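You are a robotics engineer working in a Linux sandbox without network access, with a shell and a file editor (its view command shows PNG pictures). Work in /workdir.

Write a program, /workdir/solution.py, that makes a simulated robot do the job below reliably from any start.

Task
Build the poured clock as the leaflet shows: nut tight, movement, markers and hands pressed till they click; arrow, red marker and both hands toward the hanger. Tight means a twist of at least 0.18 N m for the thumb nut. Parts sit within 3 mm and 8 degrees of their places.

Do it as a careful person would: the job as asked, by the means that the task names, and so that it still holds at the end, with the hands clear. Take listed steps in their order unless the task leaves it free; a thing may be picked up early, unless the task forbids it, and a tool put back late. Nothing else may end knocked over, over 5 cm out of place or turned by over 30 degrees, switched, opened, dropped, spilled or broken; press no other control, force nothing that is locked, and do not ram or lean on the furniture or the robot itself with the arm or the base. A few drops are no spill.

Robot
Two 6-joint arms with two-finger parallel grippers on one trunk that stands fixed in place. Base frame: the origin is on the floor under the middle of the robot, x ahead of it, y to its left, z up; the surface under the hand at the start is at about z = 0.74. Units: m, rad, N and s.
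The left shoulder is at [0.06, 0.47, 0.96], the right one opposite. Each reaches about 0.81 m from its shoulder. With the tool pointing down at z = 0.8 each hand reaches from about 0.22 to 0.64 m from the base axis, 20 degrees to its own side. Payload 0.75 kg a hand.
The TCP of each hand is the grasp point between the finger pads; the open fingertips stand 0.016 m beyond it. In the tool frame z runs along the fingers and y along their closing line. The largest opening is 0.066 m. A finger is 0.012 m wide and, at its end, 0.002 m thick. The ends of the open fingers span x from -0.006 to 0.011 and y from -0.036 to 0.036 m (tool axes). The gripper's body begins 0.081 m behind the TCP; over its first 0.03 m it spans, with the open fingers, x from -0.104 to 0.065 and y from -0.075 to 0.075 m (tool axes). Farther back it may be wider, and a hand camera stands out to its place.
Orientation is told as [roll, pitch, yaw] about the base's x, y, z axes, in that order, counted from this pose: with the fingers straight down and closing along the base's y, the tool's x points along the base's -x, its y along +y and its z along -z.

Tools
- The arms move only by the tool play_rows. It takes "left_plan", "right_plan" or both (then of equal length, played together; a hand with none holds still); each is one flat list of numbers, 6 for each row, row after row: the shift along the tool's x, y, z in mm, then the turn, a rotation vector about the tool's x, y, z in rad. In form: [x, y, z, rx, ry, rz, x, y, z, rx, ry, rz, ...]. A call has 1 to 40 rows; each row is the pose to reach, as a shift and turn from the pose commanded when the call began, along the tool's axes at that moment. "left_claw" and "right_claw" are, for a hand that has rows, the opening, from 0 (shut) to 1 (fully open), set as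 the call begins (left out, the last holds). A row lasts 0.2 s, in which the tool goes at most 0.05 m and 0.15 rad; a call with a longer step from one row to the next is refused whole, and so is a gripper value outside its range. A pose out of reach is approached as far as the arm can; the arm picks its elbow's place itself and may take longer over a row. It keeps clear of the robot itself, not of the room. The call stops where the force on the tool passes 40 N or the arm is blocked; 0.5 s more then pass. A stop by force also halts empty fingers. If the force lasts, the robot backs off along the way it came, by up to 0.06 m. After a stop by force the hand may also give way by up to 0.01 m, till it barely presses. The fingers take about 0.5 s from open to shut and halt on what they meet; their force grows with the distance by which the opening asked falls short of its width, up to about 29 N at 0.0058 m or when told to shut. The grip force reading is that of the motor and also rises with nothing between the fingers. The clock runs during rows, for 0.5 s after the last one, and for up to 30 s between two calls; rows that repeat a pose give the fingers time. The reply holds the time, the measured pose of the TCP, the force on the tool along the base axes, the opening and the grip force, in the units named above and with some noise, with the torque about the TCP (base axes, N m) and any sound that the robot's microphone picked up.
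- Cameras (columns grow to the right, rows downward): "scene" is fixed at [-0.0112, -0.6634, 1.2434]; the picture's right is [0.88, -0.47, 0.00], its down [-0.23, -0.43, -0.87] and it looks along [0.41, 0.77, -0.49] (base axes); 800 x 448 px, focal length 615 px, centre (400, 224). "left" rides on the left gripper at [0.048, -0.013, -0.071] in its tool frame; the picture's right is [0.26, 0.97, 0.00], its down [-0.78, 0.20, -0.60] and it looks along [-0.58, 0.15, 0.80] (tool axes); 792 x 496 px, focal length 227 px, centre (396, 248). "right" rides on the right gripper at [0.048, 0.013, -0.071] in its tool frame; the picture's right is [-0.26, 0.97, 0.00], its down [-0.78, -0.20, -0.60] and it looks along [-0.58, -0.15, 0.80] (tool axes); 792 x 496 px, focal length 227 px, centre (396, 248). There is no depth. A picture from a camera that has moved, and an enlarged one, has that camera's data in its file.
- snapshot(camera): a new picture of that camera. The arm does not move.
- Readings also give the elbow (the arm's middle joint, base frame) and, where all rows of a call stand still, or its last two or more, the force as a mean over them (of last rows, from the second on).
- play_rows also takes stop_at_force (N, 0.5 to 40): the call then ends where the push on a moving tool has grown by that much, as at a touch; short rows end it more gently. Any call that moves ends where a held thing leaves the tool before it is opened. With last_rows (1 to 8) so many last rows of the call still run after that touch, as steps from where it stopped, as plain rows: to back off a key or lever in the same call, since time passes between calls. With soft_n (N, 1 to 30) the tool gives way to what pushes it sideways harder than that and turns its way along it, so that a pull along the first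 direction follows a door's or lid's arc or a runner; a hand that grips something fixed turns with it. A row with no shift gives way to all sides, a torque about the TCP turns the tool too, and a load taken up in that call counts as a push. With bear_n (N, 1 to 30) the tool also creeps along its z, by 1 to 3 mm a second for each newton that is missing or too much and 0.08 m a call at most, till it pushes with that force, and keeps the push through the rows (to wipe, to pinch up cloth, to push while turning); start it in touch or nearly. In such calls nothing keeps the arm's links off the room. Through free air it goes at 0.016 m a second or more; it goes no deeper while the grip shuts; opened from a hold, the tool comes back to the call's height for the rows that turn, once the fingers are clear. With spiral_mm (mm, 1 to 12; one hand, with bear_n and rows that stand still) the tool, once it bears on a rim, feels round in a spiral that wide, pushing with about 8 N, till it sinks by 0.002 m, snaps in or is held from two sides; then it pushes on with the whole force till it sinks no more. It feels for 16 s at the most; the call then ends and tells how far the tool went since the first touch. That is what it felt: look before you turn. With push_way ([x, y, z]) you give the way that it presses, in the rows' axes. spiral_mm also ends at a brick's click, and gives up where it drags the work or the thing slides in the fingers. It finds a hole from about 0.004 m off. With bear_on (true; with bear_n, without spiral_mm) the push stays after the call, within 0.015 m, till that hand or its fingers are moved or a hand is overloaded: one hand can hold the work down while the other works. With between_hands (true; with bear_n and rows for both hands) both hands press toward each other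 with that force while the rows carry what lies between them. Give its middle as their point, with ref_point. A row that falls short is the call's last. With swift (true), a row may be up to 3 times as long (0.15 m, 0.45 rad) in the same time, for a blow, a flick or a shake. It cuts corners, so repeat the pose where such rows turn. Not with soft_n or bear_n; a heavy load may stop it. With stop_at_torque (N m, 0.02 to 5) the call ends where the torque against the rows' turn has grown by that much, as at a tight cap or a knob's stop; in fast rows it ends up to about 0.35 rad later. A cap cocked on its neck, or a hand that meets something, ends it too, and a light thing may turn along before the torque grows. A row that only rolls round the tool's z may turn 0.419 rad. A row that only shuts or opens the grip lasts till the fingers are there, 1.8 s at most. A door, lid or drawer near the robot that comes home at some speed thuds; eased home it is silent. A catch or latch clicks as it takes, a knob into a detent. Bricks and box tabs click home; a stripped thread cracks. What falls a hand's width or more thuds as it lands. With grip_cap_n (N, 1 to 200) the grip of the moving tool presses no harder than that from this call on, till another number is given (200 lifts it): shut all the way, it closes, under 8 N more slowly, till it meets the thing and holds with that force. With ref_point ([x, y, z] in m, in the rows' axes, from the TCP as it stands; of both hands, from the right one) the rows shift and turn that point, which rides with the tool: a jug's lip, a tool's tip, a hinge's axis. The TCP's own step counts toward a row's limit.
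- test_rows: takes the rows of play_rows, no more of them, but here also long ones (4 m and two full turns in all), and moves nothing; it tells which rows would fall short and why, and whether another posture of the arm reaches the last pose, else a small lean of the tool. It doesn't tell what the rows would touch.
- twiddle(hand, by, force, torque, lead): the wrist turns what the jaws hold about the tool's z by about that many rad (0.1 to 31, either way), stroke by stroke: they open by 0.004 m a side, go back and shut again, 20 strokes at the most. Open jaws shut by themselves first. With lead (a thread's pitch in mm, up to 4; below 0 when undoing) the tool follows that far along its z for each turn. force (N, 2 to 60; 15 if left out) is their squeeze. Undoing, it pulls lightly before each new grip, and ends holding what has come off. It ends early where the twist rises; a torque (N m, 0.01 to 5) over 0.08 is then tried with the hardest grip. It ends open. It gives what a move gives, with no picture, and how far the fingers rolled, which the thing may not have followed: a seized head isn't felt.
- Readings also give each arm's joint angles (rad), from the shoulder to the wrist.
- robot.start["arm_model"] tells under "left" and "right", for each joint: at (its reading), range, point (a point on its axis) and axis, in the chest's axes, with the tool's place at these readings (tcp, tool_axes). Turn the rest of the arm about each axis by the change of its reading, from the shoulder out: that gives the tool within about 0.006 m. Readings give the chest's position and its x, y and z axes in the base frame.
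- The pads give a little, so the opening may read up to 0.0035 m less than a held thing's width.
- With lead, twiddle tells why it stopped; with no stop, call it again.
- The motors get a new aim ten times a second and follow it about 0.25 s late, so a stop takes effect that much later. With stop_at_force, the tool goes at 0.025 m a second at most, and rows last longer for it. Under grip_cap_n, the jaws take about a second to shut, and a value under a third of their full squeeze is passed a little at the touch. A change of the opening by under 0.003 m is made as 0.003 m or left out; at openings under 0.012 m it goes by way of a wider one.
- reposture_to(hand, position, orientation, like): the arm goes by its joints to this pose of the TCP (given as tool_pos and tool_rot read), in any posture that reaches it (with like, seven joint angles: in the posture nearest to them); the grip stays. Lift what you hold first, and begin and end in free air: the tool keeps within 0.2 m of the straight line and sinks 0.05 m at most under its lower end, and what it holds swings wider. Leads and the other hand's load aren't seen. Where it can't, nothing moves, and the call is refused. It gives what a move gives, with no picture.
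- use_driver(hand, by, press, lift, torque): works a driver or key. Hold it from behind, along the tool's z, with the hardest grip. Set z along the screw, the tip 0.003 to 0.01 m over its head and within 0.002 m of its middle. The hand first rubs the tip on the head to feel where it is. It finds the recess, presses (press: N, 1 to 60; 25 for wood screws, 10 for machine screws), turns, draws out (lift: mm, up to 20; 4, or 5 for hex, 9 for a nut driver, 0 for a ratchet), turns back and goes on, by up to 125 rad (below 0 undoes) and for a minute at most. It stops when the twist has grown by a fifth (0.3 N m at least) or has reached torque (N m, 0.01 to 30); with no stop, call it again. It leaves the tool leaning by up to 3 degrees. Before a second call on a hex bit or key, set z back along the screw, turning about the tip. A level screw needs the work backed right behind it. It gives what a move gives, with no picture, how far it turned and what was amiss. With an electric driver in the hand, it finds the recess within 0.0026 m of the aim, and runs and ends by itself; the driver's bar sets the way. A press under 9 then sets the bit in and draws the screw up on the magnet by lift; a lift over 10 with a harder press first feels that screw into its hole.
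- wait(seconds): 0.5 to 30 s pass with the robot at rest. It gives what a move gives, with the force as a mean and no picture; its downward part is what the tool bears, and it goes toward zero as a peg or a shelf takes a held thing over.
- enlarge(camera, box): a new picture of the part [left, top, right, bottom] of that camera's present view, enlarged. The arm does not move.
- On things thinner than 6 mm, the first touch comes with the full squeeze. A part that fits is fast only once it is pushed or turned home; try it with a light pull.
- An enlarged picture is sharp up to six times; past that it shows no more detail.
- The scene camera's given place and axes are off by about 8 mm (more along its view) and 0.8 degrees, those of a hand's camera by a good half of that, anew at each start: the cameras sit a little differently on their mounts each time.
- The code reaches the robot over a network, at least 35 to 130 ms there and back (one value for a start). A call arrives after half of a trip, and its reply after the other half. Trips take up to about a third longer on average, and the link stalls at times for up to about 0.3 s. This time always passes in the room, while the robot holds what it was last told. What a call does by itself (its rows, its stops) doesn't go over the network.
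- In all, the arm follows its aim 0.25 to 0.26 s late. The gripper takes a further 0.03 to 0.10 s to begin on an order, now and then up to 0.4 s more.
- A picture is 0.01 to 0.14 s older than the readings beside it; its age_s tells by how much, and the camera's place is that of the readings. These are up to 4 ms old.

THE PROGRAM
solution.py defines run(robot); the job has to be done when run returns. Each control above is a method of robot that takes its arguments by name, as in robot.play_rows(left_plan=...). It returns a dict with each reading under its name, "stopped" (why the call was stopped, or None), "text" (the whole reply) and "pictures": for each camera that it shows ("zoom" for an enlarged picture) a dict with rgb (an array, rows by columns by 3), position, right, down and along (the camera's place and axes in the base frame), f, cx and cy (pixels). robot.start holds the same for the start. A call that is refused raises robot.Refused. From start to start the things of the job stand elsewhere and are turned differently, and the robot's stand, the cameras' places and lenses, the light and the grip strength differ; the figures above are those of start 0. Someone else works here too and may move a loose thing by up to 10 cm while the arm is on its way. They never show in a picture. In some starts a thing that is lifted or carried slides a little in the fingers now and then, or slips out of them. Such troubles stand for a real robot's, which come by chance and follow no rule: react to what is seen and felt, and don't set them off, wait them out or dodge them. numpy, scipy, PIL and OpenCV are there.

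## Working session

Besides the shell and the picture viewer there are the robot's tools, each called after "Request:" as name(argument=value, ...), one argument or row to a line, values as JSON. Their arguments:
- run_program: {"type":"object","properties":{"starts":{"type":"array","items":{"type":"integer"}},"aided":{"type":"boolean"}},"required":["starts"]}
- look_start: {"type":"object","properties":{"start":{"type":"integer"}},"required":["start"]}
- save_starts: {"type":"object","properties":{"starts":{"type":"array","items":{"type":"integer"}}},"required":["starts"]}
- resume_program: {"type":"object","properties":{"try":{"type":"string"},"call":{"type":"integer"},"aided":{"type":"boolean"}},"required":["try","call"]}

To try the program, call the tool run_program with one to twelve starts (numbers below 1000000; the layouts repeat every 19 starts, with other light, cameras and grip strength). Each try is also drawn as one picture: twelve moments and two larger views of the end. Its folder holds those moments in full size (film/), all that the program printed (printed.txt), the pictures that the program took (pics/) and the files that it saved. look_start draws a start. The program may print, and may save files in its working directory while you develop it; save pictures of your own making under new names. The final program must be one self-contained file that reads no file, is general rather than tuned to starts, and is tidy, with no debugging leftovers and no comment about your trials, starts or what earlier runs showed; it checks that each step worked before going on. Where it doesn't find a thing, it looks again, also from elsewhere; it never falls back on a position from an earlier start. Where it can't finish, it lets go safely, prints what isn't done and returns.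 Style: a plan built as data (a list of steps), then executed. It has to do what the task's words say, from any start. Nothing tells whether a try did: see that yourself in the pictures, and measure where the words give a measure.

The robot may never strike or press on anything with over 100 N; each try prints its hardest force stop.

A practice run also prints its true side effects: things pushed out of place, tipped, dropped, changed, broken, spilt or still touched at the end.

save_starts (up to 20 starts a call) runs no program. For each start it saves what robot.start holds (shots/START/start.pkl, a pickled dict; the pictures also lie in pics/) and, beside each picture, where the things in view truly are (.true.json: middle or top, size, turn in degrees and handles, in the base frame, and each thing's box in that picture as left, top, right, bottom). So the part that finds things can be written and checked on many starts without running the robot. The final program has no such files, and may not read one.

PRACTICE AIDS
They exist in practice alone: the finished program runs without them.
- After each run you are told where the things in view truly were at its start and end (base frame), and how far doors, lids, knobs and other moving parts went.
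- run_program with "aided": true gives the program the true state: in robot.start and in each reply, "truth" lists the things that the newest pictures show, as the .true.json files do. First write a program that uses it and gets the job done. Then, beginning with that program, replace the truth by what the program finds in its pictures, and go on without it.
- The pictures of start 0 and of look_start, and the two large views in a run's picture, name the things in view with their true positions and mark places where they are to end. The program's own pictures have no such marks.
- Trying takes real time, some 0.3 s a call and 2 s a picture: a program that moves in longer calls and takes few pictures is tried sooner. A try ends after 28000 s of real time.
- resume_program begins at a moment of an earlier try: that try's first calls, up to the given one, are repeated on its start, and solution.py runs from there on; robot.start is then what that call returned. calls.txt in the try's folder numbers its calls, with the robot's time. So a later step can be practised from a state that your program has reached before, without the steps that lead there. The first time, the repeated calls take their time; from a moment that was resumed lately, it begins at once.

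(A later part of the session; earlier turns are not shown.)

```bash
cd /workdir && cat src/c_view.py src/d1_dial.py
```

```text
# ---------------------------------------------------------------- pictures and outline fitting

TIP = 16 * MM
PAD_MIDDLE = 2.7 * MM
# Each finger as convex blocks. A row (a, b, c, d) means a * x + b * out + c * back <= d, with
# out counted outward from the pad's end and back counted from the fingertip, in mm.
FINGER_BLOCKS = [
    np.array([[1, 0, -0.204, 7.7], [-1, 0, -0.359, 2.2], [0, -1, 0.099, 0], [0, 1, -0.427, 1.6],
              [0, 0, -1, 0], [0, 0, 1, 66]]),
    np.array([[1, 0, 0, 25.3], [-1, 0, 0, 26], [0, -1, 0, -7.8], [0, 1, -0.24, 12.5],
              [1, 0, -0.84, -25.9], [0, 0, -1, -52], [0, 0, 1, 85]]),
]


def sample(image, pixels):
    pixels = np.asarray(pixels, np.float32)
    if pixels.ndim == 2:
        return sample(image, pixels[None])[0]
    return cv2.remap(image, pixels[..., 0], pixels[..., 1], cv2.INTER_LINEAR, borderMode=cv2.BORDER_REPLICATE)


def behind_fingers(eye, points, opening, margin):
    """Which points (tool frame) the fingers hide from the eye."""
    hidden = np.zeros(len(points), bool)
    for side in (1, -1):
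        start, ends = (np.stack([p[..., 0], side * p[..., 1] - opening / 2, TIP - p[..., 2]], -1) / MM
                       for p in (eye, points))
        for block in FINGER_BLOCKS:
            rate = (ends - start) @ block[:, :3].T
            room = block[:, 3] + margin / MM - block[:, :3] @ start
            meet = room / np.where(np.abs(rate) < 1e-9, 1e-9, rate)
            enter = np.where(rate < 0, meet, 0).max(1)
            leave = np.where(rate >= 0, meet, 1).min(1)
            hidden |= enter < np.minimum(leave, 1)
    return hidden


class View:
    """A picture from a hand's camera, with the arm's state when it was taken."""

    def __init__(self, picture, arm):
        self.arm, self.opening, self.joints = arm, arm.opening, arm.joints
        self.rgb = np.ascontiguousarray(picture["rgb"])
        self.image = cv2.GaussianBlur(self.rgb.astype(np.float32), (0, 0), 0.7)
        self.focal = picture["f"]
        self.centre = np.array([picture["cx"], picture["cy"]]) - 0.5
        self.size = np.array(self.rgb.shape[1::-1])

    @property
    def tool(self):
        return self.arm.tool_at(self.joints)

    @property
    def pose(self):
        return self.tool @ self.arm.mount

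    def softened(self, angle):
        """The picture blurred for sampling at steps of the given angle."""
        blur = 0.4 * angle * self.focal
        return cv2.GaussianBlur(self.image, (0, 0), np.sqrt(blur ** 2 - 0.49)) if blur > 0.9 else self.image

    def pixels(self, points):
        """Where points given in the camera's frame fall in the picture."""
        return points[..., :2] / np.maximum(points[..., 2:], 1e-4) * self.focal + self.centre

    def project(self, points):
        return self.pixels(apply(inverse(self.pose), points))

    def rays(self, pixels):
        flat = (np.asarray(pixels, float) - self.centre) / self.focal
        return np.concatenate([flat, np.ones_like(flat[..., :1])], -1)

    def on_plane(self, pixels, height):
        pose = self.pose
        rays = self.rays(pixels) @ pose[:3, :3].T
        return pose[:3, 3] + rays * (height - pose[2, 3]) / np.minimum(rays[..., 2:], -1e-3)

    def shows(self, points, margin=0.7 * MM, border=4):
        """Which points (camera's frame) are in the picture and clear of the fingers."""
        pixels = self.pixels(points)
        inside = (points[:, 2] > 0.01) & ((pixels > border) & (pixels < self.size - 1 - border)).all(1)
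        mount = self.arm.mount
        return inside & ~behind_fingers(mount[:3, 3], apply(mount, points), self.opening, margin)

    def scan(self, pixels, normals, reach):
        """Colours along the normals, and the offsets (pixels) they belong to."""
        offsets = np.arange(-np.ceil(reach) - 2, np.ceil(reach) + 2.1, 0.5)
        return offsets, sample(self.image, pixels[:, None] + offsets[None, :, None] * normals[:, None])

    def edges(self, pixels, normals, reach, tones):
        """Offset and strength of the likeliest edge along each normal.

        A tone is a colour direction in which the inside exceeds the outside; zero means any change."""
        offsets, plain = self.scan(pixels, normals, reach)
        colours = np.log(plain + 25)
        change = colours[:, :-4] - colours[:, 4:]
        mean = change.mean(2, keepdims=True)
        free = np.sqrt(mean[..., 0] ** 2 + 2 * ((change - mean) ** 2).sum(2))
        strength = np.where(tones.any(1)[:, None], (change * tones[:, None]).sum(2), free)
        strength *= np.sqrt(np.exp(colours[:, 2:-2]).mean(2) / 150)
        offsets = offsets[2:-2]
        peak = (strength[:, 1:-1] >= strength[:, :-2]) & (strength[:, 1:-1] >= strength[:, 2:])
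        merit = np.where(peak, np.sqrt(np.maximum(strength[:, 1:-1], 0)), 0)
        best = (merit * np.exp(-0.5 * (offsets[1:-1] / reach) ** 2)).argmax(1) + 1
        rows = np.arange(len(best))
        found = np.where(peak[rows, best - 1], strength[rows, best], 0)
        change = plain[:, :-4] - plain[:, 4:]
        steepness = (change * change[rows, best][:, None]).sum(2)
        for _ in range(2):
            best = np.clip(best + np.argmax([steepness[rows, best + k] for k in (-1, 0, 1)], 0) - 1, 1, len(offsets) - 2)
        before, at, after = (steepness[rows, best + k] for k in (-1, 0, 1))
        return offsets[best] + np.clip(0.25 * (before - after) / np.minimum(before - 2 * at + after, -1e-6), -0.25, 0.25), found


ANY = np.zeros(3)
LIGHT = np.ones(3) / 3
DARK = -LIGHT
WARM = np.array([0.7, 0.3, -1.0])
RED = np.array([1.0, -0.5, -0.5])
COOL = np.array([-1.0, 0.3, 0.7])


class Piece:
    """A convex piece of a thing. A solid one hides the pieces listed before it."""

    def __init__(self, corners, tone=ANY, solid=True, marks=40, keep=None):
        self.corners = np.array(corners, float) * MM
        self.tone, self.solid, self.marks, self.keep = tone, solid, marks, keep

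    def outline(self, view, pose):
        """Marks on the outline (thing's frame), their outward normals and the outline itself (picture)."""
        pixels = view.pixels(apply(pose, self.corners))
        order = cv2.convexHull(pixels.astype(np.float32), clockwise=False, returnPoints=False).ravel()
        loop, corners = pixels[order], self.corners[order]
        sides = np.roll(loop, -1, 0) - loop
        spans = np.maximum(length(sides), 1e-9)
        run = np.r_[0, np.cumsum(spans)]
        along = (np.arange(self.marks) + 0.5) / max(self.marks, 1) * run[-1]
        k = np.clip(np.searchsorted(run, along) - 1, 0, len(loop) - 1)
        share = ((along - run[k]) / spans[k])[:, None]
        points = corners[k] + share * (np.roll(corners, -1, 0) - corners)[k]
        return points, np.c_[sides[k, 1], -sides[k, 0]] / spans[k, None], loop


def outside_by(loop, pixels):
    """About how far the pixels lie outside a convex outline (negative inside)."""
    sides = np.roll(loop, -1, 0) - loop
    real = length(sides) > 1e-3
    normals = np.c_[sides[real, 1], -sides[real, 0]] / length(sides[real])[:, None]
    return ((pixels[:, None] - loop[real]) * normals).sum(2).max(1)


def marks_of(view, shape, pose, covers=()):
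    """The visible marks of a shape whose pose in the camera's frame is given."""
    marks = []
    covers = [(loop, 2.0) for loop in covers]
    for piece in reversed(shape):
        points, normals, loop = piece.outline(view, pose)
        if len(points):
            seen = apply(pose, points)
            keep = view.shows(seen)
            if piece.keep:
                keep &= piece.keep(points / MM, inverse(pose)[:3, 3] / MM)
            for cover, margin in covers:
                keep &= outside_by(cover, view.pixels(seen)) > margin
            marks.append((points[keep], normals[keep], np.tile(piece.tone, (keep.sum(), 1))))
        if piece.solid:
            covers.append((loop, 1.0))
    return [np.vstack(column) for column in zip(*marks)]


def loops_of(view, shape, pose):
    """The outlines of a thing's solid pieces, for use as covers."""
    return [piece.outline(view, pose)[2] for piece in shape if piece.solid]


def pixel_rates(view, pose, points):
    """How the points' pixels change with a nudge of the pose (camera's frame)."""
    seen = apply(pose, points)
    x, y, z = seen.T
    rates = view.focal / z[:, None, None] * np.stack([np.c_[z / z, 0 * z, -x / z], np.c_[0 * z, z / z, -y / z]], 1)
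    return np.concatenate([rates, np.cross((seen - pose[:3, 3])[:, None], rates)], 2)


def belief(spread, axes=np.eye(3)):
    """Information matrix for standard deviations (mm, then degrees) along the given axes."""
    turned = in_axes(axes)
    return turned @ np.diag(1 / (np.array(spread) * np.repeat([MM, DEG], 3)) ** 2) @ turned.T


class Sighting:
    """A thing as found in a view: its pose in the camera's frame, how sure and how well it fits."""

    def __init__(self, view, local, information, quality, count):
        self.view, self.local, self.information = view, local, information
        self.quality, self.count = quality, count

    @property
    def pose(self):
        return self.view.pose @ self.local

    def standing(self, height):
        """Its pose if it stands level at a known height: the picture tells its direction best."""
        eye, pose = self.view.pose[:3, 3], self.pose
        return level(eye + (pose[:3, 3] - eye) * (height - eye[2]) / (pose[2, 3] - eye[2]), heading(pose))

    @property
    def in_hand(self):
        return self.view.arm.mount @ self.local


def fit_outline(view, shape, start, expected, prior, slack, covers=()):
    """Moves a shape (camera's frame) till its outline lies on the picture's edges."""
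    pose, data = start, np.zeros((6, 6))
    reach = max(slack * view.focal / max(start[2, 3], 0.03), 2.0)
    least = max(1.5, 0.25 * MM * view.focal / max(start[2, 3], 0.03))
    for last_round in range(-8, 1):
        points, normals, tones = marks_of(view, shape, pose, covers)
        if len(points) < 8:
            return Sighting(view, pose, data, 0.0, 0)
        pixels = view.pixels(apply(pose, points))
        offsets, strength = view.edges(pixels, normals, reach, tones)
        found = pixels + offsets[:, None] * normals
        trust = np.clip((strength - 0.02) / 0.1, 0, 1)
        for _ in range(3):
            miss = ((found - view.pixels(apply(pose, points))) * normals).sum(1)
            rates = (pixel_rates(view, pose, points) * normals[:, :, None]).sum(1)
            weight = trust / (1 + (miss / (0.4 * reach)) ** 2) ** 2 / (0.5 * reach) ** 2
            data = rates.T @ (rates * weight[:, None])
            pose = nudged(pose, np.linalg.solve(data + prior, rates.T @ (weight * miss) + prior @ gap(pose, expected)))
        if reach <= least and last_round > -5:
            break
        reach = max(reach * 0.6, least)
    good = (np.abs(miss) < 0.6 * least) & (strength > 0.04)
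    return Sighting(view, pose, data, good.mean(), int(good.sum()))


def fit_points(view, points, pixels, start, prior, blur):
    """The pose that puts the points on the pixels, its information matrix and which points agree."""
    pose = start
    for spread in blur * np.array([20, 10, 5, 2.5, 1.5, 1, 1]):
        miss = pixels - view.pixels(apply(pose, points))
        rates = pixel_rates(view, pose, points).reshape(-1, 6)
        weight = np.repeat(1 / (1 + (length(miss) / (2 * spread)) ** 2) ** 2 / blur ** 2, 2)
        data = rates.T @ (rates * weight[:, None])
        pose = nudged(pose, np.linalg.solve(data + prior, rates.T @ (weight * miss.ravel()) + prior @ gap(pose, start)))
    return pose, data, length(miss) < 3 * blur


def fit_placed(view, shape, guess, spread, slack, covers=()):
    """Fits a thing whose place in the room is roughly known; spread is along the room's axes."""
    camera = view.pose
    local = inverse(camera) @ guess
    return fit_outline(view, shape, local, local, belief(spread, camera[:3, :3].T), slack, covers)


def finger_marks(opening, eye):
    """Points on the fingers' outlines (tool frame), their edges' directions, and points inside."""
    marks = []
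    for side in (1, -1):
        near, far, outer = (np.array([x * MM, side * (opening / 2 + out * MM), TIP])
                            for x, out in ((7.7, 0), (-2.2, 0), (7.7, 1.6)))
        lines = [(outer, 0.03 * np.array([0.204, side * 0.427, -1]), 14), (near, outer - near, 2)]
        if side * (eye[1] - near[1]) > 0.099 * (TIP - eye[2]):
            lines.append((near, 0.03 * np.array([0.204, side * 0.099, -1]), 14))
        else:
            lines += [(near, far - near, 8), (far, 0.03 * np.array([-0.359, side * 0.099, -1]), 14)]
        for start, span, count in lines:
            for share in (np.arange(count) + 0.7) / (count + 0.4):
                marks.append((start + share * span, span, (0.002, side * (opening / 2 + 0.005), 0)))
    return [np.array(column) for column in zip(*marks)]


def find_mount(view, nominal):
    """The camera's true pose on the gripper, from the outlines of the open fingers."""
    points, spans, inner = finger_marks(view.opening, nominal[:3, 3])

    def in_picture(pose):
        pixels = view.pixels(apply(pose, points))
        along = view.pixels(apply(pose, points + 0.01 * spans)) - pixels
        normals = np.c_[along[:, 1], -along[:, 0]] / length(along)[:, None]
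        return pixels, normals * np.sign(((pixels - view.pixels(apply(pose, inner))) * normals).sum(1))[:, None]

    def contrast(pose):
        pixels, normals = in_picture(pose)
        return (sample(shade, pixels + 4 * normals) - sample(shade, pixels - 4 * normals)).sum()

    shade = cv2.GaussianBlur(np.clip(view.image.max(2), 70, 130), (0, 0), 1.5)
    expected = inverse(nominal)
    pose = max((inverse(shifted(nominal, shift)) for shift in np.mgrid[-14:15:2, -14:15:2, -16:17:4].reshape(3, -1).T * MM),
               key=contrast)
    prior = belief([4, 4, 4, 0.3, 0.3, 0.3])
    for reach in (6, 4, 3, 2, 2):
        pixels, normals = in_picture(pose)
        offsets, strength = view.edges(pixels, normals, reach, np.tile(DARK, (len(pixels), 1)))
        found = pixels + offsets[:, None] * normals
        for _ in range(4):
            miss = ((found - view.pixels(apply(pose, points))) * normals).sum(1)
            rates = (pixel_rates(view, pose, points) * normals[:, :, None]).sum(1)
            weight = (strength > 0.15) / (1 + (miss / (0.25 * reach)) ** 2) ** 2 / (0.2 * reach) ** 2
            pose = nudged(pose, np.linalg.solve(rates.T @ (rates * weight[:, None]) + prior,
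                                                rates.T @ (weight * miss) + prior @ gap(pose, expected)))
    return inverse(pose), ((np.abs(miss) < 0.6) & (strength > 0.15)).mean()


# ---------------------------------------------------------------- searching a plane

class Plan:
    """A view redrawn as seen from straight above, on a square patch of a level plane."""

    def __init__(self, view, centre, half, step):
        ticks = np.arange(-half, half + step / 2, step)
        self.step = step
        self.points = centre + np.stack([*np.meshgrid(ticks, ticks), np.zeros((len(ticks),) * 2)], -1)
        seen = apply(inverse(view.pose), self.points)
        self.valid = view.shows(seen.reshape(-1, 3), margin=1.5 * MM).reshape(seen.shape[:2])
        self.colours = np.log(sample(view.softened(step / length(seen[len(ticks) // 2, len(ticks) // 2])), view.pixels(seen)) + 12)

    def excess(self, tone):
        """By how much each point shows a tone more than most do."""
        values = self.colours @ tone
        return values - np.median(values[self.valid] if self.valid.any() else values)

    def mean(self, values, inner, outer):
        """Mean of the values over a ring round each point, and the share of that ring that is seen."""
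        size = int(outer / self.step) + 1
        radii = np.hypot(*np.mgrid[-size:size + 1, -size:size + 1]) * self.step
        kernel = ((radii >= inner) & (radii <= outer)).astype(np.float32)
        total, share = (cv2.filter2D(layer.astype(np.float32), -1, kernel / kernel.sum(), borderType=cv2.BORDER_CONSTANT)
                        for layer in (values * self.valid, self.valid))
        return total / np.maximum(share, 1e-3), share

    def discs(self, values, radius, least, seen_share=0.5, around=1.35):
        """Centres of discs in which the values exceed those around, the clearest first."""
        inside, share = self.mean(values, 0, 0.9 * radius)
        outside, rim_share = self.mean(values, 1.05 * radius, around * radius)
        score = np.where((share > seen_share) & (rim_share > 0.6 * seen_share), (inside - outside) * np.minimum(1, 0.7 + share / 2), 0)
        width = 2 * int(radius / self.step) + 1
        peaks = (score > least) & (score >= cv2.dilate(score, np.ones((width, width), np.uint8)))
        return self.points[peaks][np.argsort(-score[peaks])]


def colours_at(view, pose, points):
    """Logarithmic colours at points (mm) of a thing whose pose in the camera's frame is given, and which are seen."""
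    seen = apply(pose, np.asarray(points) * MM)
    return np.log(sample(view.image, view.pixels(seen)) + 12), view.shows(seen)


def best_heading(view, pose, spots, tone, count=180):
    """Turns a thing about its axis to where its spots show the tone most; also tells how clearly."""
    angles = np.arange(count) * 2 * np.pi / count
    colours, shown = colours_at(view, pose, np.vstack([spots @ turn_z(a).T for a in angles]))
    values, shown = (colours @ tone).reshape(count, -1), shown.reshape(count, -1)
    if not shown.any():
        return pose, 0.0
    scores = np.where(shown, values - np.median(values[shown]), 0).mean(1)
    scores = (scores + np.roll(scores, 1) + np.roll(scores, -1)) / 3
    return pose @ frame(turn_z(angles[scores.argmax()])), scores.max()


def ring(radius, height, count=36, at=(0.0, 0.0)):
    angles = np.arange(count) * 2 * np.pi / count
    return np.c_[at[0] + radius * np.cos(angles), at[1] + radius * np.sin(angles), np.full(count, float(height))]


def drum(radius, low, high, count=36, at=(0.0, 0.0)):
    return np.vstack([ring(radius, low, count, at), ring(radius, high, count, at)])


def block(xs, ys, zs):
    return np.array([[x, y, z] for x in xs for y in ys for z in zs], float)


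def facing(points, eye):
    return points[:, :2] @ eye[:2] > (points[:, :2] ** 2).sum(1)


# ---------------------------------------------------------------- the dial
# Every thing's frame has z up and x toward the hanger, the arrow, the twelve or the hand's tip.

DIAL_RADIUS = 100 * MM
PIN_CIRCLE = 78 * MM
PIN_HEIGHT = 6.5 * MM
PINS = [PIN_CIRCLE * way(-hour * 30 * DEG) for hour in range(12)]
DIAL_ROUND = [Piece(drum(100, -6, 0, 120), COOL, False, 160), Piece(ring(11, 0), LIGHT, False, 30)]
DIAL = [Piece(drum(100, -6, 0, 120), ANY, False, 160), DIAL_ROUND[1]] + [piece for pin in np.array(PINS) / MM for piece in (
    Piece(ring(5, 0, 24, pin), ANY, False, 20),
    Piece(np.vstack([drum(2, 0, 5, 12, pin), ring(1.1, 6.5, 12, pin)]), ANY, True, 8))]


def dial_places(view, centre, half):
    plan = Plan(view, centre, half, 3 * MM)
    return plan.discs(np.clip(plan.excess(COOL), 0.15, 0.55), DIAL_RADIUS, 0.09, 0.3)


def fit_dial(view, place):
    """The bare dial by its outline, its pins and its red disc, or None."""
    seen = fit_placed(view, DIAL_ROUND[:1], level(place), [20, 20, 15, 3, 3, 1], 22 * MM)
    seen = fit_placed(view, DIAL_ROUND, seen.pose, [5, 5, 5, 4, 4, 1], 4 * MM)
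    local, redness = best_heading(view, seen.local, ring(3.6, 0, 12, PINS[0] / MM), RED, 360)
    seen = fit_placed(view, DIAL, view.pose @ local, [3, 3, 3, 2, 2, 2], 1.5 * MM)
    return seen if redness > 0.5 and seen.quality > 0.45 and seen.count > 200 else None


class Pattern:
    """The dial's poured pattern, gathered from a few pictures; it gives the dial's exact pose in others."""

    STEP = 0.5 * MM
    SIZE = 440
    PATCH = 10

    def __init__(self, sighting):
        self.grid = self.points(np.stack(np.meshgrid(*[np.arange(self.SIZE)] * 2), -1))
        self.sift = cv2.SIFT_create(1500)
        self.keys, self.looks = np.zeros((0, 2)), np.zeros((0, 128), np.float32)
        self.detail = np.zeros((self.SIZE, self.SIZE), np.float32)
        self.add(sighting)

    def add(self, sighting):
        """Takes over what a picture shows much more clearly than the earlier ones did, as where they had glare."""
        def contrast(detail):
            return cv2.GaussianBlur(detail ** 2, (0, 0), 10)

        shade = self.flatten(sighting.view, sighting.local)
        shown = sighting.view.shows(apply(sighting.local, self.grid).reshape(-1, 3), margin=3 * MM).reshape(shade.shape)
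        shown = cv2.erode(shown.astype(np.uint8), np.ones((15, 15), np.uint8)) > 0
        detail = self.details(shade) * shown
        clearer = shown & (contrast(detail) > 3 * contrast(self.detail))
        self.detail = np.where(clearer, detail, self.detail)
        keys, looks = self.features(shade, clearer)
        self.keys, self.looks = np.vstack([self.keys, keys]), np.vstack([self.looks, looks])
        spots = np.mgrid[20:self.SIZE - 20:11, 20:self.SIZE - 20:11].reshape(2, -1).T
        points = self.points(spots)
        keep = (length(points) < DIAL_RADIUS - 6 * MM) & (length(points[:, None] - PINS).min(1) > 9 * MM)
        self.spots = np.array([s for s in spots[keep] if self.patch(self.detail, s, self.PATCH).std() > 3])

    def points(self, spots):
        flat = (np.asarray(spots, float) - (self.SIZE - 1) / 2) * self.STEP
        return np.concatenate([flat, np.zeros_like(flat[..., :1])], -1)

    def flatten(self, view, pose):
        image = view.softened(self.STEP / max(pose[2, 3], 0.1)) @ np.float32([0.6, 0.4, 0])
        return sample(image, view.pixels(apply(pose, self.grid)))

    def features(self, shade, where=True):
        where = where & (length(self.grid) < DIAL_RADIUS - 3 * MM)
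        keys, looks = self.sift.detectAndCompute(shade.astype(np.uint8), where.astype(np.uint8))
        return np.reshape([key.pt for key in keys], (-1, 2)), looks if keys else self.looks[:0]

    @staticmethod
    def details(shade):
        return cv2.GaussianBlur(shade, (0, 0), 1.0) - cv2.GaussianBlur(shade, (0, 0), 5)

    @staticmethod
    def patch(image, spot, half):
        return image[spot[1] - half:spot[1] + half + 1, spot[0] - half:spot[0] + half + 1]

    def rough_pose(self, view, pose, prior):
        keys, looks = self.features(self.flatten(view, pose))
        pairs = cv2.BFMatcher().knnMatch(self.looks, looks, k=2) if len(keys) > 5 else []
        pairs = [best for best, second in pairs if best.distance < 0.8 * second.distance]
        if len(pairs) < 6:
            return pose
        own, other = self.keys[[m.queryIdx for m in pairs]], keys[[m.trainIdx for m in pairs]]
        motion, agree = cv2.estimateAffinePartial2D(own, other, ransacReprojThreshold=5.0)
        if motion is None or agree.sum() < 6 or abs(np.log(length(motion[:, 0]))) > 0.3:
            return pose
        middle = self.points(motion @ [(self.SIZE - 1) / 2, (self.SIZE - 1) / 2, 1])
        moved, agree = pose @ level(middle, bearing(motion[:, 0])), agree.ravel() > 0
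        pixels = view.pixels(apply(pose, self.points(other[agree])))
        return fit_points(view, self.points(own[agree]), pixels, moved, prior, 2.0)[0]

    def matches(self, view, pose, reach):
        detail, own, other = self.details(self.flatten(view, pose)), [], []
        for spot in self.spots[view.shows(apply(pose, self.points(self.spots)), margin=2.5 * MM, border=8)]:
            fit = cv2.matchTemplate(self.patch(detail, spot, self.PATCH + reach), self.patch(self.detail, spot, self.PATCH), cv2.TM_CCOEFF_NORMED)
            _, best, _, (x, y) = cv2.minMaxLoc(fit)
            if best > 0.8 and 0 < min(x, y) and max(x, y) < 2 * reach:
                near = fit[y - 1:y + 2, x - 1:x + 2]
                mixed = (near[0, 0] + near[2, 2] - near[0, 2] - near[2, 0]) / 4
                bend = np.array([[near[1] @ [1, -2, 1], mixed], [mixed, near[:, 1] @ [1, -2, 1]]])
                if np.linalg.eigvalsh(bend).max() < -0.025:
                    own.append(spot)
                    other.append(spot + [x - reach, y - reach] - np.linalg.solve(bend, [near[1, 2] - near[1, 0], near[2, 1] - near[0, 1]]) / 2)
        return np.reshape(own, (-1, 2)), np.reshape(other, (-1, 2))

    def find(self, view, guess, spread=(20, 20, 8, 3, 3, 20)):
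        """The dial near a guessed pose in the room, or None."""
        camera = view.pose
        prior = belief(spread, camera[:3, :3].T)
        pose = self.rough_pose(view, inverse(camera) @ guess, prior)
        for reach in (8, 3):
            own, other = self.matches(view, pose, reach)
            if len(own) < 8:
                return None
            pixels = view.pixels(apply(pose, self.points(other)))
            blur = max(0.3, 0.08 * MM * view.focal / np.median(apply(pose, self.points(own))[:, 2]))
            pose, information, good = fit_points(view, self.points(own), pixels, pose, prior, blur)
        return Sighting(view, pose, information, good.mean(), int(good.sum())) if good.sum() >= 8 and good.mean() > 0.5 else None
```

```bash
cd /workdir && cat src/d2_things.py; ls runs | tail -20; nproc; free -g
```

```text
# ---------------------------------------------------------------- the other things

TABLE = 0.740
TRAY = 0.744
STAND_FACE = 0.7945
CASE_FLOOR = 8 * MM
CASE_RIM = 26 * MM
FACE = 32 * MM
FULL_GRIP = 200


def rounded_box(middle, half, height, radius):
    ball = np.vstack([ring(radius * np.cos(a), radius * np.sin(a), 12) for a in np.linspace(-np.pi / 2, np.pi / 2, 5)])
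    corners = block((middle - half + radius, middle + half - radius), (radius - half, half - radius), (radius, height - radius))
    return (corners[:, None] + ball).reshape(-1, 3)


def off_notch(points, eye):
    return np.abs(np.arctan2(points[:, 1], points[:, 0])) > 0.16


def marker_shape(radius, tone):
    dome = np.vstack([ring(radius * np.cos(a), 9 + 1.5 * np.sin(a)) for a in (0, 0.4, 0.8, 1.2)])
    return [Piece(drum(radius, 0, 9), ANY, marks=48), Piece(dome, tone, marks=48)]


def blade(root, shoulder, widest, tip):
    return Piece([[x, side * y, 1.5] for x, y in ((0, root), (shoulder, widest), (tip, 0)) for side in (1, -1)], LIGHT, marks=70)


CASE_ROUND = [Piece(drum(75, 0, 26, 72), WARM, False, 100, off_notch), Piece(ring(66, 26, 72), DARK, False, 70, off_notch)]
HANGER = [Piece(block((70, 122), (-11, 11), (3,)), WARM, False, 60, lambda points, eye: points[:, 0] > 84)]
CRADLE = [Piece(block((-36.4, 26.4), (side * 28.6, side * 31.4), (14.7,)), LIGHT, False, 40) for side in (1, -1)] + [
    Piece(block((end * 28.6 - 5, end * 31.4 - 5), (side * 14.2, side * 28), (14.7,)), LIGHT, False, 16,
          lambda points, eye: np.abs(points[:, 1]) < 27) for side in (1, -1) for end in (1, -1)]
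CASE_OUTSIDE = HANGER + [Piece(drum(74.5, 0, 26, 72), marks=0)] + CASE_ROUND
CASE = CASE_OUTSIDE + CRADLE
SPINDLE = [Piece(drum(3.7, 18, 31.5, 16), WARM, marks=24), Piece(drum(3.4, 31.5, 38.5, 16), WARM, marks=20),
           Piece(drum(2.65, 38.5, 47.6, 16), ANY, marks=24),
           Piece(np.vstack([drum(1.75, 47.6, 52.1, 16), ring(0.9, 53.6, 16)]), ANY, marks=16)]
MOVEMENT = [Piece(rounded_box(-5, 28, 18, 2.5), DARK, marks=100),
            Piece([[11.6, 7.4, 18], [11.6, -7.4, 18], [21.8, 0, 18]], RED, False, 36)] + SPINDLE


def case_places(view, centre, half):
    plan = Plan(view, centre + 0.02 * UP, half, 3 * MM)
    return [place - 0.02 * UP for place in plan.discs(np.clip(plan.colours @ WARM, 0.1, 0.65), 75 * MM, 0.12, 0.4)]


def fit_case(view, place):
    seen = fit_placed(view, CASE_ROUND[:1], level(place), [15, 15, 4, 1, 1, 1], 15 * MM)
    seen = fit_placed(view, CASE_ROUND, seen.pose, [5, 5, 4, 1, 1, 1], 4 * MM)
    local, warmth = best_heading(view, seen.local, block((96, 106, 116), (-8, -4, 0, 4, 8), (3,)), WARM)
    seen = fit_placed(view, CASE, view.pose @ local, [3, 3, 3, 1, 1, 3], 2.5 * MM)
    return seen if warmth > 0.25 and seen.quality > 0.5 and seen.count > 100 else None


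def movement_places(view, centre, half):
    plan = Plan(view, centre + 0.014 * UP, half, 2 * MM)
    return [place - 0.014 * UP for place in plan.discs(plan.colours @ DARK, 29 * MM, 0.3, 0.6, 1.6)]


def fit_movement(view, place):
    spots = np.mgrid[-36:37:1.5, -36:37:1.5, 18:19].reshape(3, -1).T
    colours, shown = colours_at(view, inverse(view.pose) @ level(place), spots)
    red = shown & (colours @ RED > 0.6) & (colours[:, 1] - colours[:, 2] < 0.4)
    if red.sum() < 5:
        return None
    arrow = np.median(spots[red], 0) * [MM, MM, 0]
    fits = []
    for angle in bearing(arrow) + np.array([0, -0.4, 0.4]):
        guess = level(place + arrow - 15 * MM * way(angle), angle)
        seen = fit_placed(view, MOVEMENT[:2], guess, [5, 5, 4, 1, 1, 20], 8 * MM)
        fits.append(fit_placed(view, MOVEMENT, seen.pose, [3, 3, 3, 1, 1, 5], 1.5 * MM))
    seen = max(fits, key=lambda fit: fit.quality)
    return seen if seen.quality > 0.55 and seen.count > 70 else None


class Kind:
    """A kind of small part: its shape, its size (mm) and the tone by which it stands out."""

    def __init__(self, name, shape, radius, height, tone, least, looks_right, pointed=False):
        self.name, self.shape, self.radius, self.height = name, shape, radius * MM, height * MM
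        self.tone, self.least, self.looks_right, self.pointed = tone, least, looks_right, pointed
        self.grip, self.squeeze = (3 * MM, FULL_GRIP) if height > 5 else (0.5 * MM, 8)

    def places(self, plan):
        return plan.discs(plan.colours @ self.tone, self.radius, self.least, 0.7, 1.8)

    def colour_fits(self, sighting):
        (top, shown), (ground, bare) = (colours_at(sighting.view, sighting.local, ring(share * self.radius / MM, height / MM, 16))
                                        for share, height in ((0.7, self.height), (2.0, 0.0)))
        if shown.sum() < 4 or bare.sum() < 4:
            return False
        colour = np.median(top[shown], 0)
        return self.looks_right(colour, colour @ LIGHT - np.median(ground[bare] @ LIGHT))

    def fit(self, view, guess, slack):
        """The part standing near a guessed pose, or None."""
        seen = fit_placed(view, self.shape[self.pointed:], guess, [slack / MM, slack / MM, 3, 1, 1, 10], slack)
        pose = seen.pose
        if self.pointed:
            spots = block(np.arange(14, 38, 3), (-2, 0, 2), (1.5,))
            pose = view.pose @ best_heading(view, seen.local, spots, LIGHT)[0]
        seen = fit_placed(view, self.shape, pose, [2, 2, 2, 0.7, 0.7, 6], 1.2 * MM)
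        return seen if seen.quality > 0.6 and seen.count > 25 and self.colour_fits(seen) else None


def is_white(colour, lighter):
    return abs(colour @ WARM) < 0.3 and lighter > -0.15


def is_brass(colour, lighter):
    return colour[1] - colour[2] > 0.4 and colour[0] - colour[1] < 0.5


def is_red(colour, lighter):
    return colour[0] - colour[1] > 0.5


def is_black(colour, lighter):
    return abs(colour @ WARM) < 0.3 and lighter < -0.25


WASHER = Kind("rubber washer", [Piece(drum(14, 0, 4), DARK, marks=72)], 14, 4, DARK, 0.3, is_black)
NUT = Kind("thumb nut", [Piece(drum(12.7, 0, 9), ANY, marks=60), Piece(ring(12.7, 9), WARM, marks=60), Piece(ring(4.3, 9), ANY, False, 24)], 13, 9, WARM, 0.3, is_brass)
RED_MARKER = Kind("red marker", marker_shape(8.5, RED), 8.5, 9, RED, 0.35, is_red)
BRASS_MARKER = Kind("brass marker", marker_shape(8.5, WARM), 8.5, 9, WARM, 0.3, is_brass)
WHITE_MARKER = Kind("white marker", marker_shape(6.5, LIGHT), 6.5, 9, LIGHT, 0.06, is_white)
HOUR_HAND = Kind("hour hand", [blade(3.5, 34.3, 5.5, 47.7), Piece(drum(9, 0, 8.5), ANY, marks=48),
                               Piece(ring(9, 8.5), LIGHT, marks=48), Piece(ring(2.8, 8.5), DARK, False, 16)],
                 9, 8.5, LIGHT, 0.06, is_white, True)
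MINUTE_HAND = Kind("minute hand", [blade(4, 49.5, 4, 68.7), Piece(drum(7, 0, 8.7), ANY, marks=48),
                                   Piece(np.vstack([ring(7, 8.7), ring(5.6, 10.2)]), WARM, marks=48)],
                   7, 9, WARM, 0.25, is_brass, True)
KINDS = [WASHER, NUT, RED_MARKER, BRASS_MARKER, HOUR_HAND, MINUTE_HAND, WHITE_MARKER]


def parts_in(view, kinds, centre, half):
    """The small parts that stand round a centre on the table, as (kind, sighting) pairs."""
    plan = Plan(view, centre + 11 * MM * UP, half, 1.25 * MM)
    found = []
    for kind in kinds:
        for top in kind.places(plan)[:25]:
            seen = kind.fit(view, level(top - kind.height * UP), 4 * MM)
            if seen:
                found.append((kind, seen))
    kept = []
    for kind, seen in sorted(found, key=lambda pair: -pair[1].quality):
        if all(length((seen.pose - other.pose)[:2, 3]) > 11 * MM for _, other in kept):
            kept.append((kind, seen))
    return kept
017_start0
018_start0
019_start0
020_start0
021_start0
022_start0
023_start0
024_start0
025_start0
026_start0
027_start0
028_start0
029_start1
029_start8
030_start1
030_start12
030_start14
030_start3
030_start7
030_start8
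2
               total        used        free      shared  buff/cache   available
Mem:               3           0           3           0           0           3
Swap:              0           0           0
```

```bash
cd /workdir/runs && for s in 1 14; do echo "== $s"; awk '/STEP 3/,/STEP 4/' 030_start$s/printed.txt | cut -c1-150 | head -75; done
```

```text
== 1
[34 50s] ==== STEP 3 press the movement into the case
[38 55s]    fit_movement None None
[40 57s]    fit_movement None None
[42 61s]    fit_movement None None
[44 63s]    fit_movement [340.2 296.1 741.8] h1.5 t0.2 q0.90 n179 | true clock movement [0.33, 0.295] h1 t0 z[0.744, 0.797]
[48 66s]    located [340.3 296.4 744. ] h1.6 t0.0 moved [0.1 0.3 0. ] | true clock movement [0.33, 0.295] h1 t0 z[0.744, 0.797]
[51 70s]    take [ 0.7 -0.8 -0.8] mm [-0.4 -0.2 -0.1] deg F[-1.3, 0.2, 3.4] w54.7
[53 72s]     refit [ 0.5 -0.7  1.2] mm [0.2 0.8 0.8] deg q0.73 n122
[54 73s]       lined    [ 0.3 -2.   9.8] tilt 0.9 h-0.3 F[0.8, -0.9, 1.7] w54.7
[55 74s]       lower 4  [-0.2 -1.1  7.4] tilt 0.8 h-0.2 F[-0.7, 0.8, 8.2] w54.7
[56 75s]       push 8   [-0.  -0.6  7.1] tilt 0.7 h-0.2 F[0.5, -0.8, 10.9] w54.7
[57 76s]       lower -4 [ 1.  -1.7  9.9] tilt 1.0 h-0.3 F[6.0, -10.9, -4.5] w54.7
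[58 76s]     refit [ 0.1 -0.1  0.1] mm [ 0.1  0.8 -0.6] deg q0.79 n132
[58 76s]       lined    [ 1.1 -2.   9.8] tilt 1.5 h0.3 F[6.0, -10.9, -4.5] w54.7
[59 77s]       lower 4  [ 1.1 -1.6  6.9] tilt 1.3 h0.4 F[-4.0, 7.7, 7.9] w54.7
[60 78s]       push 8   [ 0.8 -1.1  7. ] tilt 1.2 h0.4 F[-1.4, 2.8, 9.0] w54.7
[61 79s]       lower -4 [ 0.8 -1.3  7.9] tilt 1.3 h0.4 F[1.9, -4.9, -4.7] w54.7
[62 79s]     refit [-0.  0. -0.] mm [-0.  -0.3  0.1] deg q0.80 n134
[62 79s]       lined    [ 0.9 -1.2  7.9] tilt 1.1 h0.3 F[1.9, -4.9, -4.7] w54.7
[63 80s]       lower 4  [ 1.3 -1.8  6.8] tilt 1.1 h0.3 F[-5.3, 9.2, 9.0] w54.7
[64 81s]       lower -4 [ 1.6 -1.9  6.9] tilt 1.0 h0.3 F[2.4, -5.3, -5.3] w54.7
[65 81s]     refit [ 0. -0.  0.] mm [ 0.   0.  -0.1] deg q0.83 n138
[68 84s]       lined    [ 0.5 -2.1  9.6] tilt 1.2 h0.2 F[-1.2, 0.7, 0.6] w54.7
[69 85s]       lower 4  [ 0.5 -1.3  6.8] tilt 1.0 h0.2 F[-6.4, 10.3, 10.4] w54.7
[70 86s]       push 8   [ 0.5 -1.2  6.8] tilt 0.9 h0.2 F[-0.4, 2.1, 12.2] w54.7
[71 87s]       lower -4 [ 1.1 -2.3  8.4] tilt 1.3 h0.2 F[6.5, -11.1, -4.6] w54.7
[72 87s]     refit [-0.  0. -0.] mm [-0.  -0.1  0. ] deg q0.81 n135
[73 88s]       lined    [ 1.3 -0.8  7.5] tilt 1.0 h0.0 F[3.5, -6.0, -1.6] w54.7
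[74 89s]       lower 4  [ 0.9 -1.1  6.8] tilt 1.0 h0.2 F[-1.3, 3.5, 7.3] w54.7
[75 90s]       push 8   [ 0.9 -1.1  6.9] tilt 0.9 h0.2 F[-1.0, 2.2, 10.4] w54.7
[76 91s]       lower -4 [ 1.  -0.9  7. ] tilt 0.9 h0.2 F[3.2, -3.2, -4.4] w54.7
[77 91s]     refit [ 0. -0. -0.] mm [0.1 0.1 0. ] deg q0.79 n132
[82 94s]       lined    [ 0.6 -1.2  8.9] tilt 1.0 h0.2 F[-0.7, -0.1, -0.7] w54.7
[83 96s]       lower 4  [ 1.  -1.1  6.7] tilt 0.9 h0.0 F[-2.0, 4.6, 8.0] w54.7
[84 97s]       push 8   [ 1.  -1.1  6.7] tilt 0.9 h0.0 F[-1.3, 3.1, 11.3] w54.7
[85 98s]       lower -4 [ 1.1 -0.9  6.9] tilt 0.8 h0.0 F[3.0, -6.4, -4.7] w54.7
[86 98s]     refit [ 0. -0. -0.] mm [0.  0.1 0. ] deg q0.79 n132
[87 98s]       lined    [-0.2 -1.5  8.5] tilt 1.3 h0.3 F[2.8, -7.6, -3.3] w54.7
[88 100s]       lower 4  [-0.2 -0.9  7.1] tilt 1.1 h0.2 F[0.4, -0.7, 9.7] w54.7
[89 100s]       push 8   [-0.2 -0.8  7.2] tilt 1.0 h0.2 F[-4.3, 5.1, 10.3] w54.7
[90 101s]       lower -4 [ 0.1 -0.7  7.8] tilt 0.9 h0.2 F[3.6, -6.4, -5.8] w54.7
[91 101s]     refit [-0.  0.  0.] mm [-0.  0. -0.] deg q0.80 n133
[91 101s]       lined    [ 0.1 -0.9  7.7] tilt 0.9 h0.1 F[3.6, -6.4, -5.8] w54.7
[92 102s]       lower 4  [ 0.  -0.5  7. ] tilt 0.8 h0.0 F[-5.5, 8.0, 8.9] w54.7
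[93 104s]       push 8   [-0.  -0.5  7. ] tilt 0.9 h0.0 F[-2.0, 4.9, 12.1] w54.7
[94 104s]       lower -4 [-0.   0.1  7.3] tilt 0.8 h0.1 F[1.3, -0.8, -4.0] w54.7
[95 104s]     refit [ 0.  -0.  -0.1] mm [ 0.1 -0.   0. ] deg q0.81 n135
[95 104s]       lined    [-0.1  0.2  7.4] tilt 0.8 h0.1 F[1.3, -0.8, -4.0] w54.7
[96 106s]       lower 4  [-0.7  1.   1.3] tilt 0.9 h0.0 F[-0.4, 1.1, 2.9] w54.7
[97 107s]    !! play_rows snap None
[97 107s]       push 20  [-0.3  1.  -0.1] tilt 0.9 h0.2 F[3.3, -7.4, -0.2] w54.7
[99 110s] ==== STEP 4 lay the dial on the case
== 14
[33 46s] ==== STEP 3 press the movement into the case
[37 50s]    fit_movement [361.1 411.  742.1] h-11.6 t0.2 q0.89 n177 | true clock movement [0.352, 0.421] h-11 t0 z[0.744, 0.797]
[41 52s]    located [361.3 411.9 744. ] h-11.6 t0.0 moved [0.1 0.9 0. ] | true clock movement [0.352, 0.421] h-11 t0 z[0.744, 0.797]
[43 55s]    take [-0.1  0.4 -0.1] mm [ 0.1 -0.2 -0. ] deg F[0.6, -1.1, 3.6] w54.9
[45 58s]     refit [0.  0.5 1.6] mm [0.1 0.7 0. ] deg q0.74 n125
[48 60s]       lined    [ 1.4 -2.6 10.9] tilt 1.3 h0.1 F[1.6, -2.2, -1.7] w54.9
[49 61s]       lower 4  [ 0.4 -0.2  3.8] tilt 0.5 h0.1 F[-0.8, 1.8, 6.0] w54.9
[50 62s]       push 8   [ 0.5 -0.1  3.5] tilt 0.5 h0.2 F[-0.7, 2.4, 8.9] w54.9
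[51 64s]    !! play_rows snap None
[51 64s]       push 20  [-1.3  1.9 -3.1] tilt 0.3 h0.1 F[0.8, -1.8, -4.8] w54.9
[53 65s] ==== STEP 4 lay the dial on the case
```

```bash
cd /workdir/runs && for s in 1 3 7; do echo "== $s"; awk '/STEP 4/,/STEP 5/' 030_start$s/printed.txt | cut -c1-190 | head -16; done
```

```text
== 1
[99 110s] ==== STEP 4 lay the dial on the case
[103 117s]     dial [493.  301.6 794.4] h1.6 t0.1 | [ 0.2  0.6 -0.1] mm [ 0.  -0.   0.1] deg n334
[105 118s]     dial [493.1 301.6 794.4] h1.6 t0.1 | [ 0.1 -0.   0. ] mm [0.1 0.  0. ] deg n294
[106 120s]    located [493.1 301.6 794.4] h1.6 t0.0 moved [ 0.2  0.6 -0.1] | true poured dial [0.488, 0.299] h1 t0 z[0.784, 0.801]
[108 122s]    take [-0.9  0.4 -1.3] mm [ 0.1  0.2 -0.2] deg F[-2.4, 0.3, 0.3] w24.3
[110 123s]     dial [492.  302.1 830.2] h1.1 t2.4 | [-1.   0.4  2.1] mm [-2.5 -0.  -0.2] deg n266
[112 126s]     dial [327.1 -18.6 819.6] h24.7 t0.7 | [-0.5 -0.2  0.2] mm [-0.4  0.5 -0.3] deg n276
[114 130s]    !! play_rows None stopped in row 8 (left hand): the held thing left the tool; the commanded pose is now the measured one
lay the dial on the case: stopped in row 8 (left hand): the held thing left the tool; the commanded pose is now the measured one
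[117 133s]    recovered
lay the dial on the case: the case is not to be found
[130 146s]    recovered
lay the dial on the case: the case is not to be found
[143 157s]    recovered
Not done: lay the dial on the case; bring the arms into line; slip on the washer; slip on the thumb nut; tighten the thumb nut; press on the red marker; press on the brass marker at 9; press
[144 160s] end; real 287 s
== 3
[52 74s] ==== STEP 4 lay the dial on the case
[56 81s]     dial [464.3 423.1 794.5] h-2.7 t0.1 | [-0.5 -0.1 -0. ] mm [-0.   0.  -0.1] deg n347
[58 83s]     dial [464.4 422.9 794.5] h-2.7 t0.1 | [ 0.2 -0.2  0.1] mm [-0.  0.  0.] deg n330
[58 83s]    located [464.4 422.9 794.5] h-2.7 t0.0 moved [-0.3 -0.3  0. ] | true poured dial [0.472, 0.413] h-4 t0 z[0.784, 0.801]
[61 86s]    take [0.9 1.2 1.3] mm [ 0.7 -0.1 -0.3] deg F[3.0, 0.7, -0.2] w24.5
[63 87s]     dial [464.4 424.9 828.9] h-2.9 t0.3 | [0.3 1.1 0.6] mm [-0.5 -0.  -0.1] deg n305
[65 91s]     dial [320.7  66.4 823.5] h21.6 t0.6 | [-0.4 -0.1  0.5] mm [-0.5  0.3 -0.3] deg n311
[68 95s]    !! play_rows None stopped in row 8 (left hand): the held thing left the tool; the commanded pose is now the measured one
lay the dial on the case: stopped in row 8 (left hand): the held thing left the tool; the commanded pose is now the measured one
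[71 98s]    recovered
lay the dial on the case: the case is not to be found
[84 110s]    recovered
lay the dial on the case: the case is not to be found
[97 121s]    recovered
Not done: lay the dial on the case; bring the arms into line; slip on the washer; slip on the thumb nut; tighten the thumb nut; press on the red marker; press on the brass marker at 9; press
[98 124s] end; real 209 s
== 7
[53 68s] ==== STEP 4 lay the dial on the case
[57 76s]     dial [462.2 446.7 793.8] h14.8 t0.0 | [-0.5  0.1 -0.7] mm [-0.  0.  0.] deg n307
[59 77s]     dial [462.1 446.4 794.4] h14.7 t0.1 | [-0.  -0.3  0.6] mm [-0.   0.1 -0.1] deg n267
[59 77s]    located [462.1 446.4 794.4] h14.7 t0.0 moved [-0.5 -0.1 -0.1] | true poured dial [0.457, 0.434] h14 t0 z[0.784, 0.801]
[62 80s]    take [ 1.9  0.9 -0.5] mm [ 0.4 -0.7  0.2] deg F[4.4, 2.2, -0.3] w25.0
[64 82s]     dial [465.3 449.1 828.3] h14.7 t0.3 | [ 1.9  0.7 -0.4] mm [-0.3 -0.1 -0.1] deg n239
[66 86s]     dial [320.2  76.3 823.4] h18.2 t0.1 | [-0.1 -0.   0.1] mm [-0.1  0.1 -0.1] deg n239
[71 90s]     dial [321.   76.5 785.3] h19.2 t4.5 | [0.6 0.5 5.7] mm [-3.9 -1.9  0.5] deg n209
[73 92s]     dial [321.1  76.5 811.3] h18.6 t0.2 | [0.1 0.  0. ] mm [ 0.  -0.2  0.1] deg n225
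[76 96s]     dial [319.9  78.4 777.6] h18.4 t0.9 | [-0.4 -0.2  1. ] mm [-0.9  0.4 -0.3] deg n200
[78 97s]     dial [320.4  77.4 773.6] h18.3 t0.5 | [-0.1 -0.   0.9] mm [-0.5 -0.4 -0.1] deg n199
[82 103s]     dial [321.3  78.2 773.3] h18.5 t0.3 | [-0.7  2.2  1.3] mm [-0.2 -0.1 -0.2] deg n427
[82 103s]    checked dial [-0.4 -0.1  1.3] mm [-0.2 -0.1 -0.3] deg [([0.306, 0.07, 0.77], -73.0, 0, [0.761, 0.778], [0.2, 0.2, 0.017])] [([0.328, 0.077, 0.753], -73.0, 0, [0.74, 0.766], [0.1
[82 103s] ==== STEP 5 bring the arms into line
```

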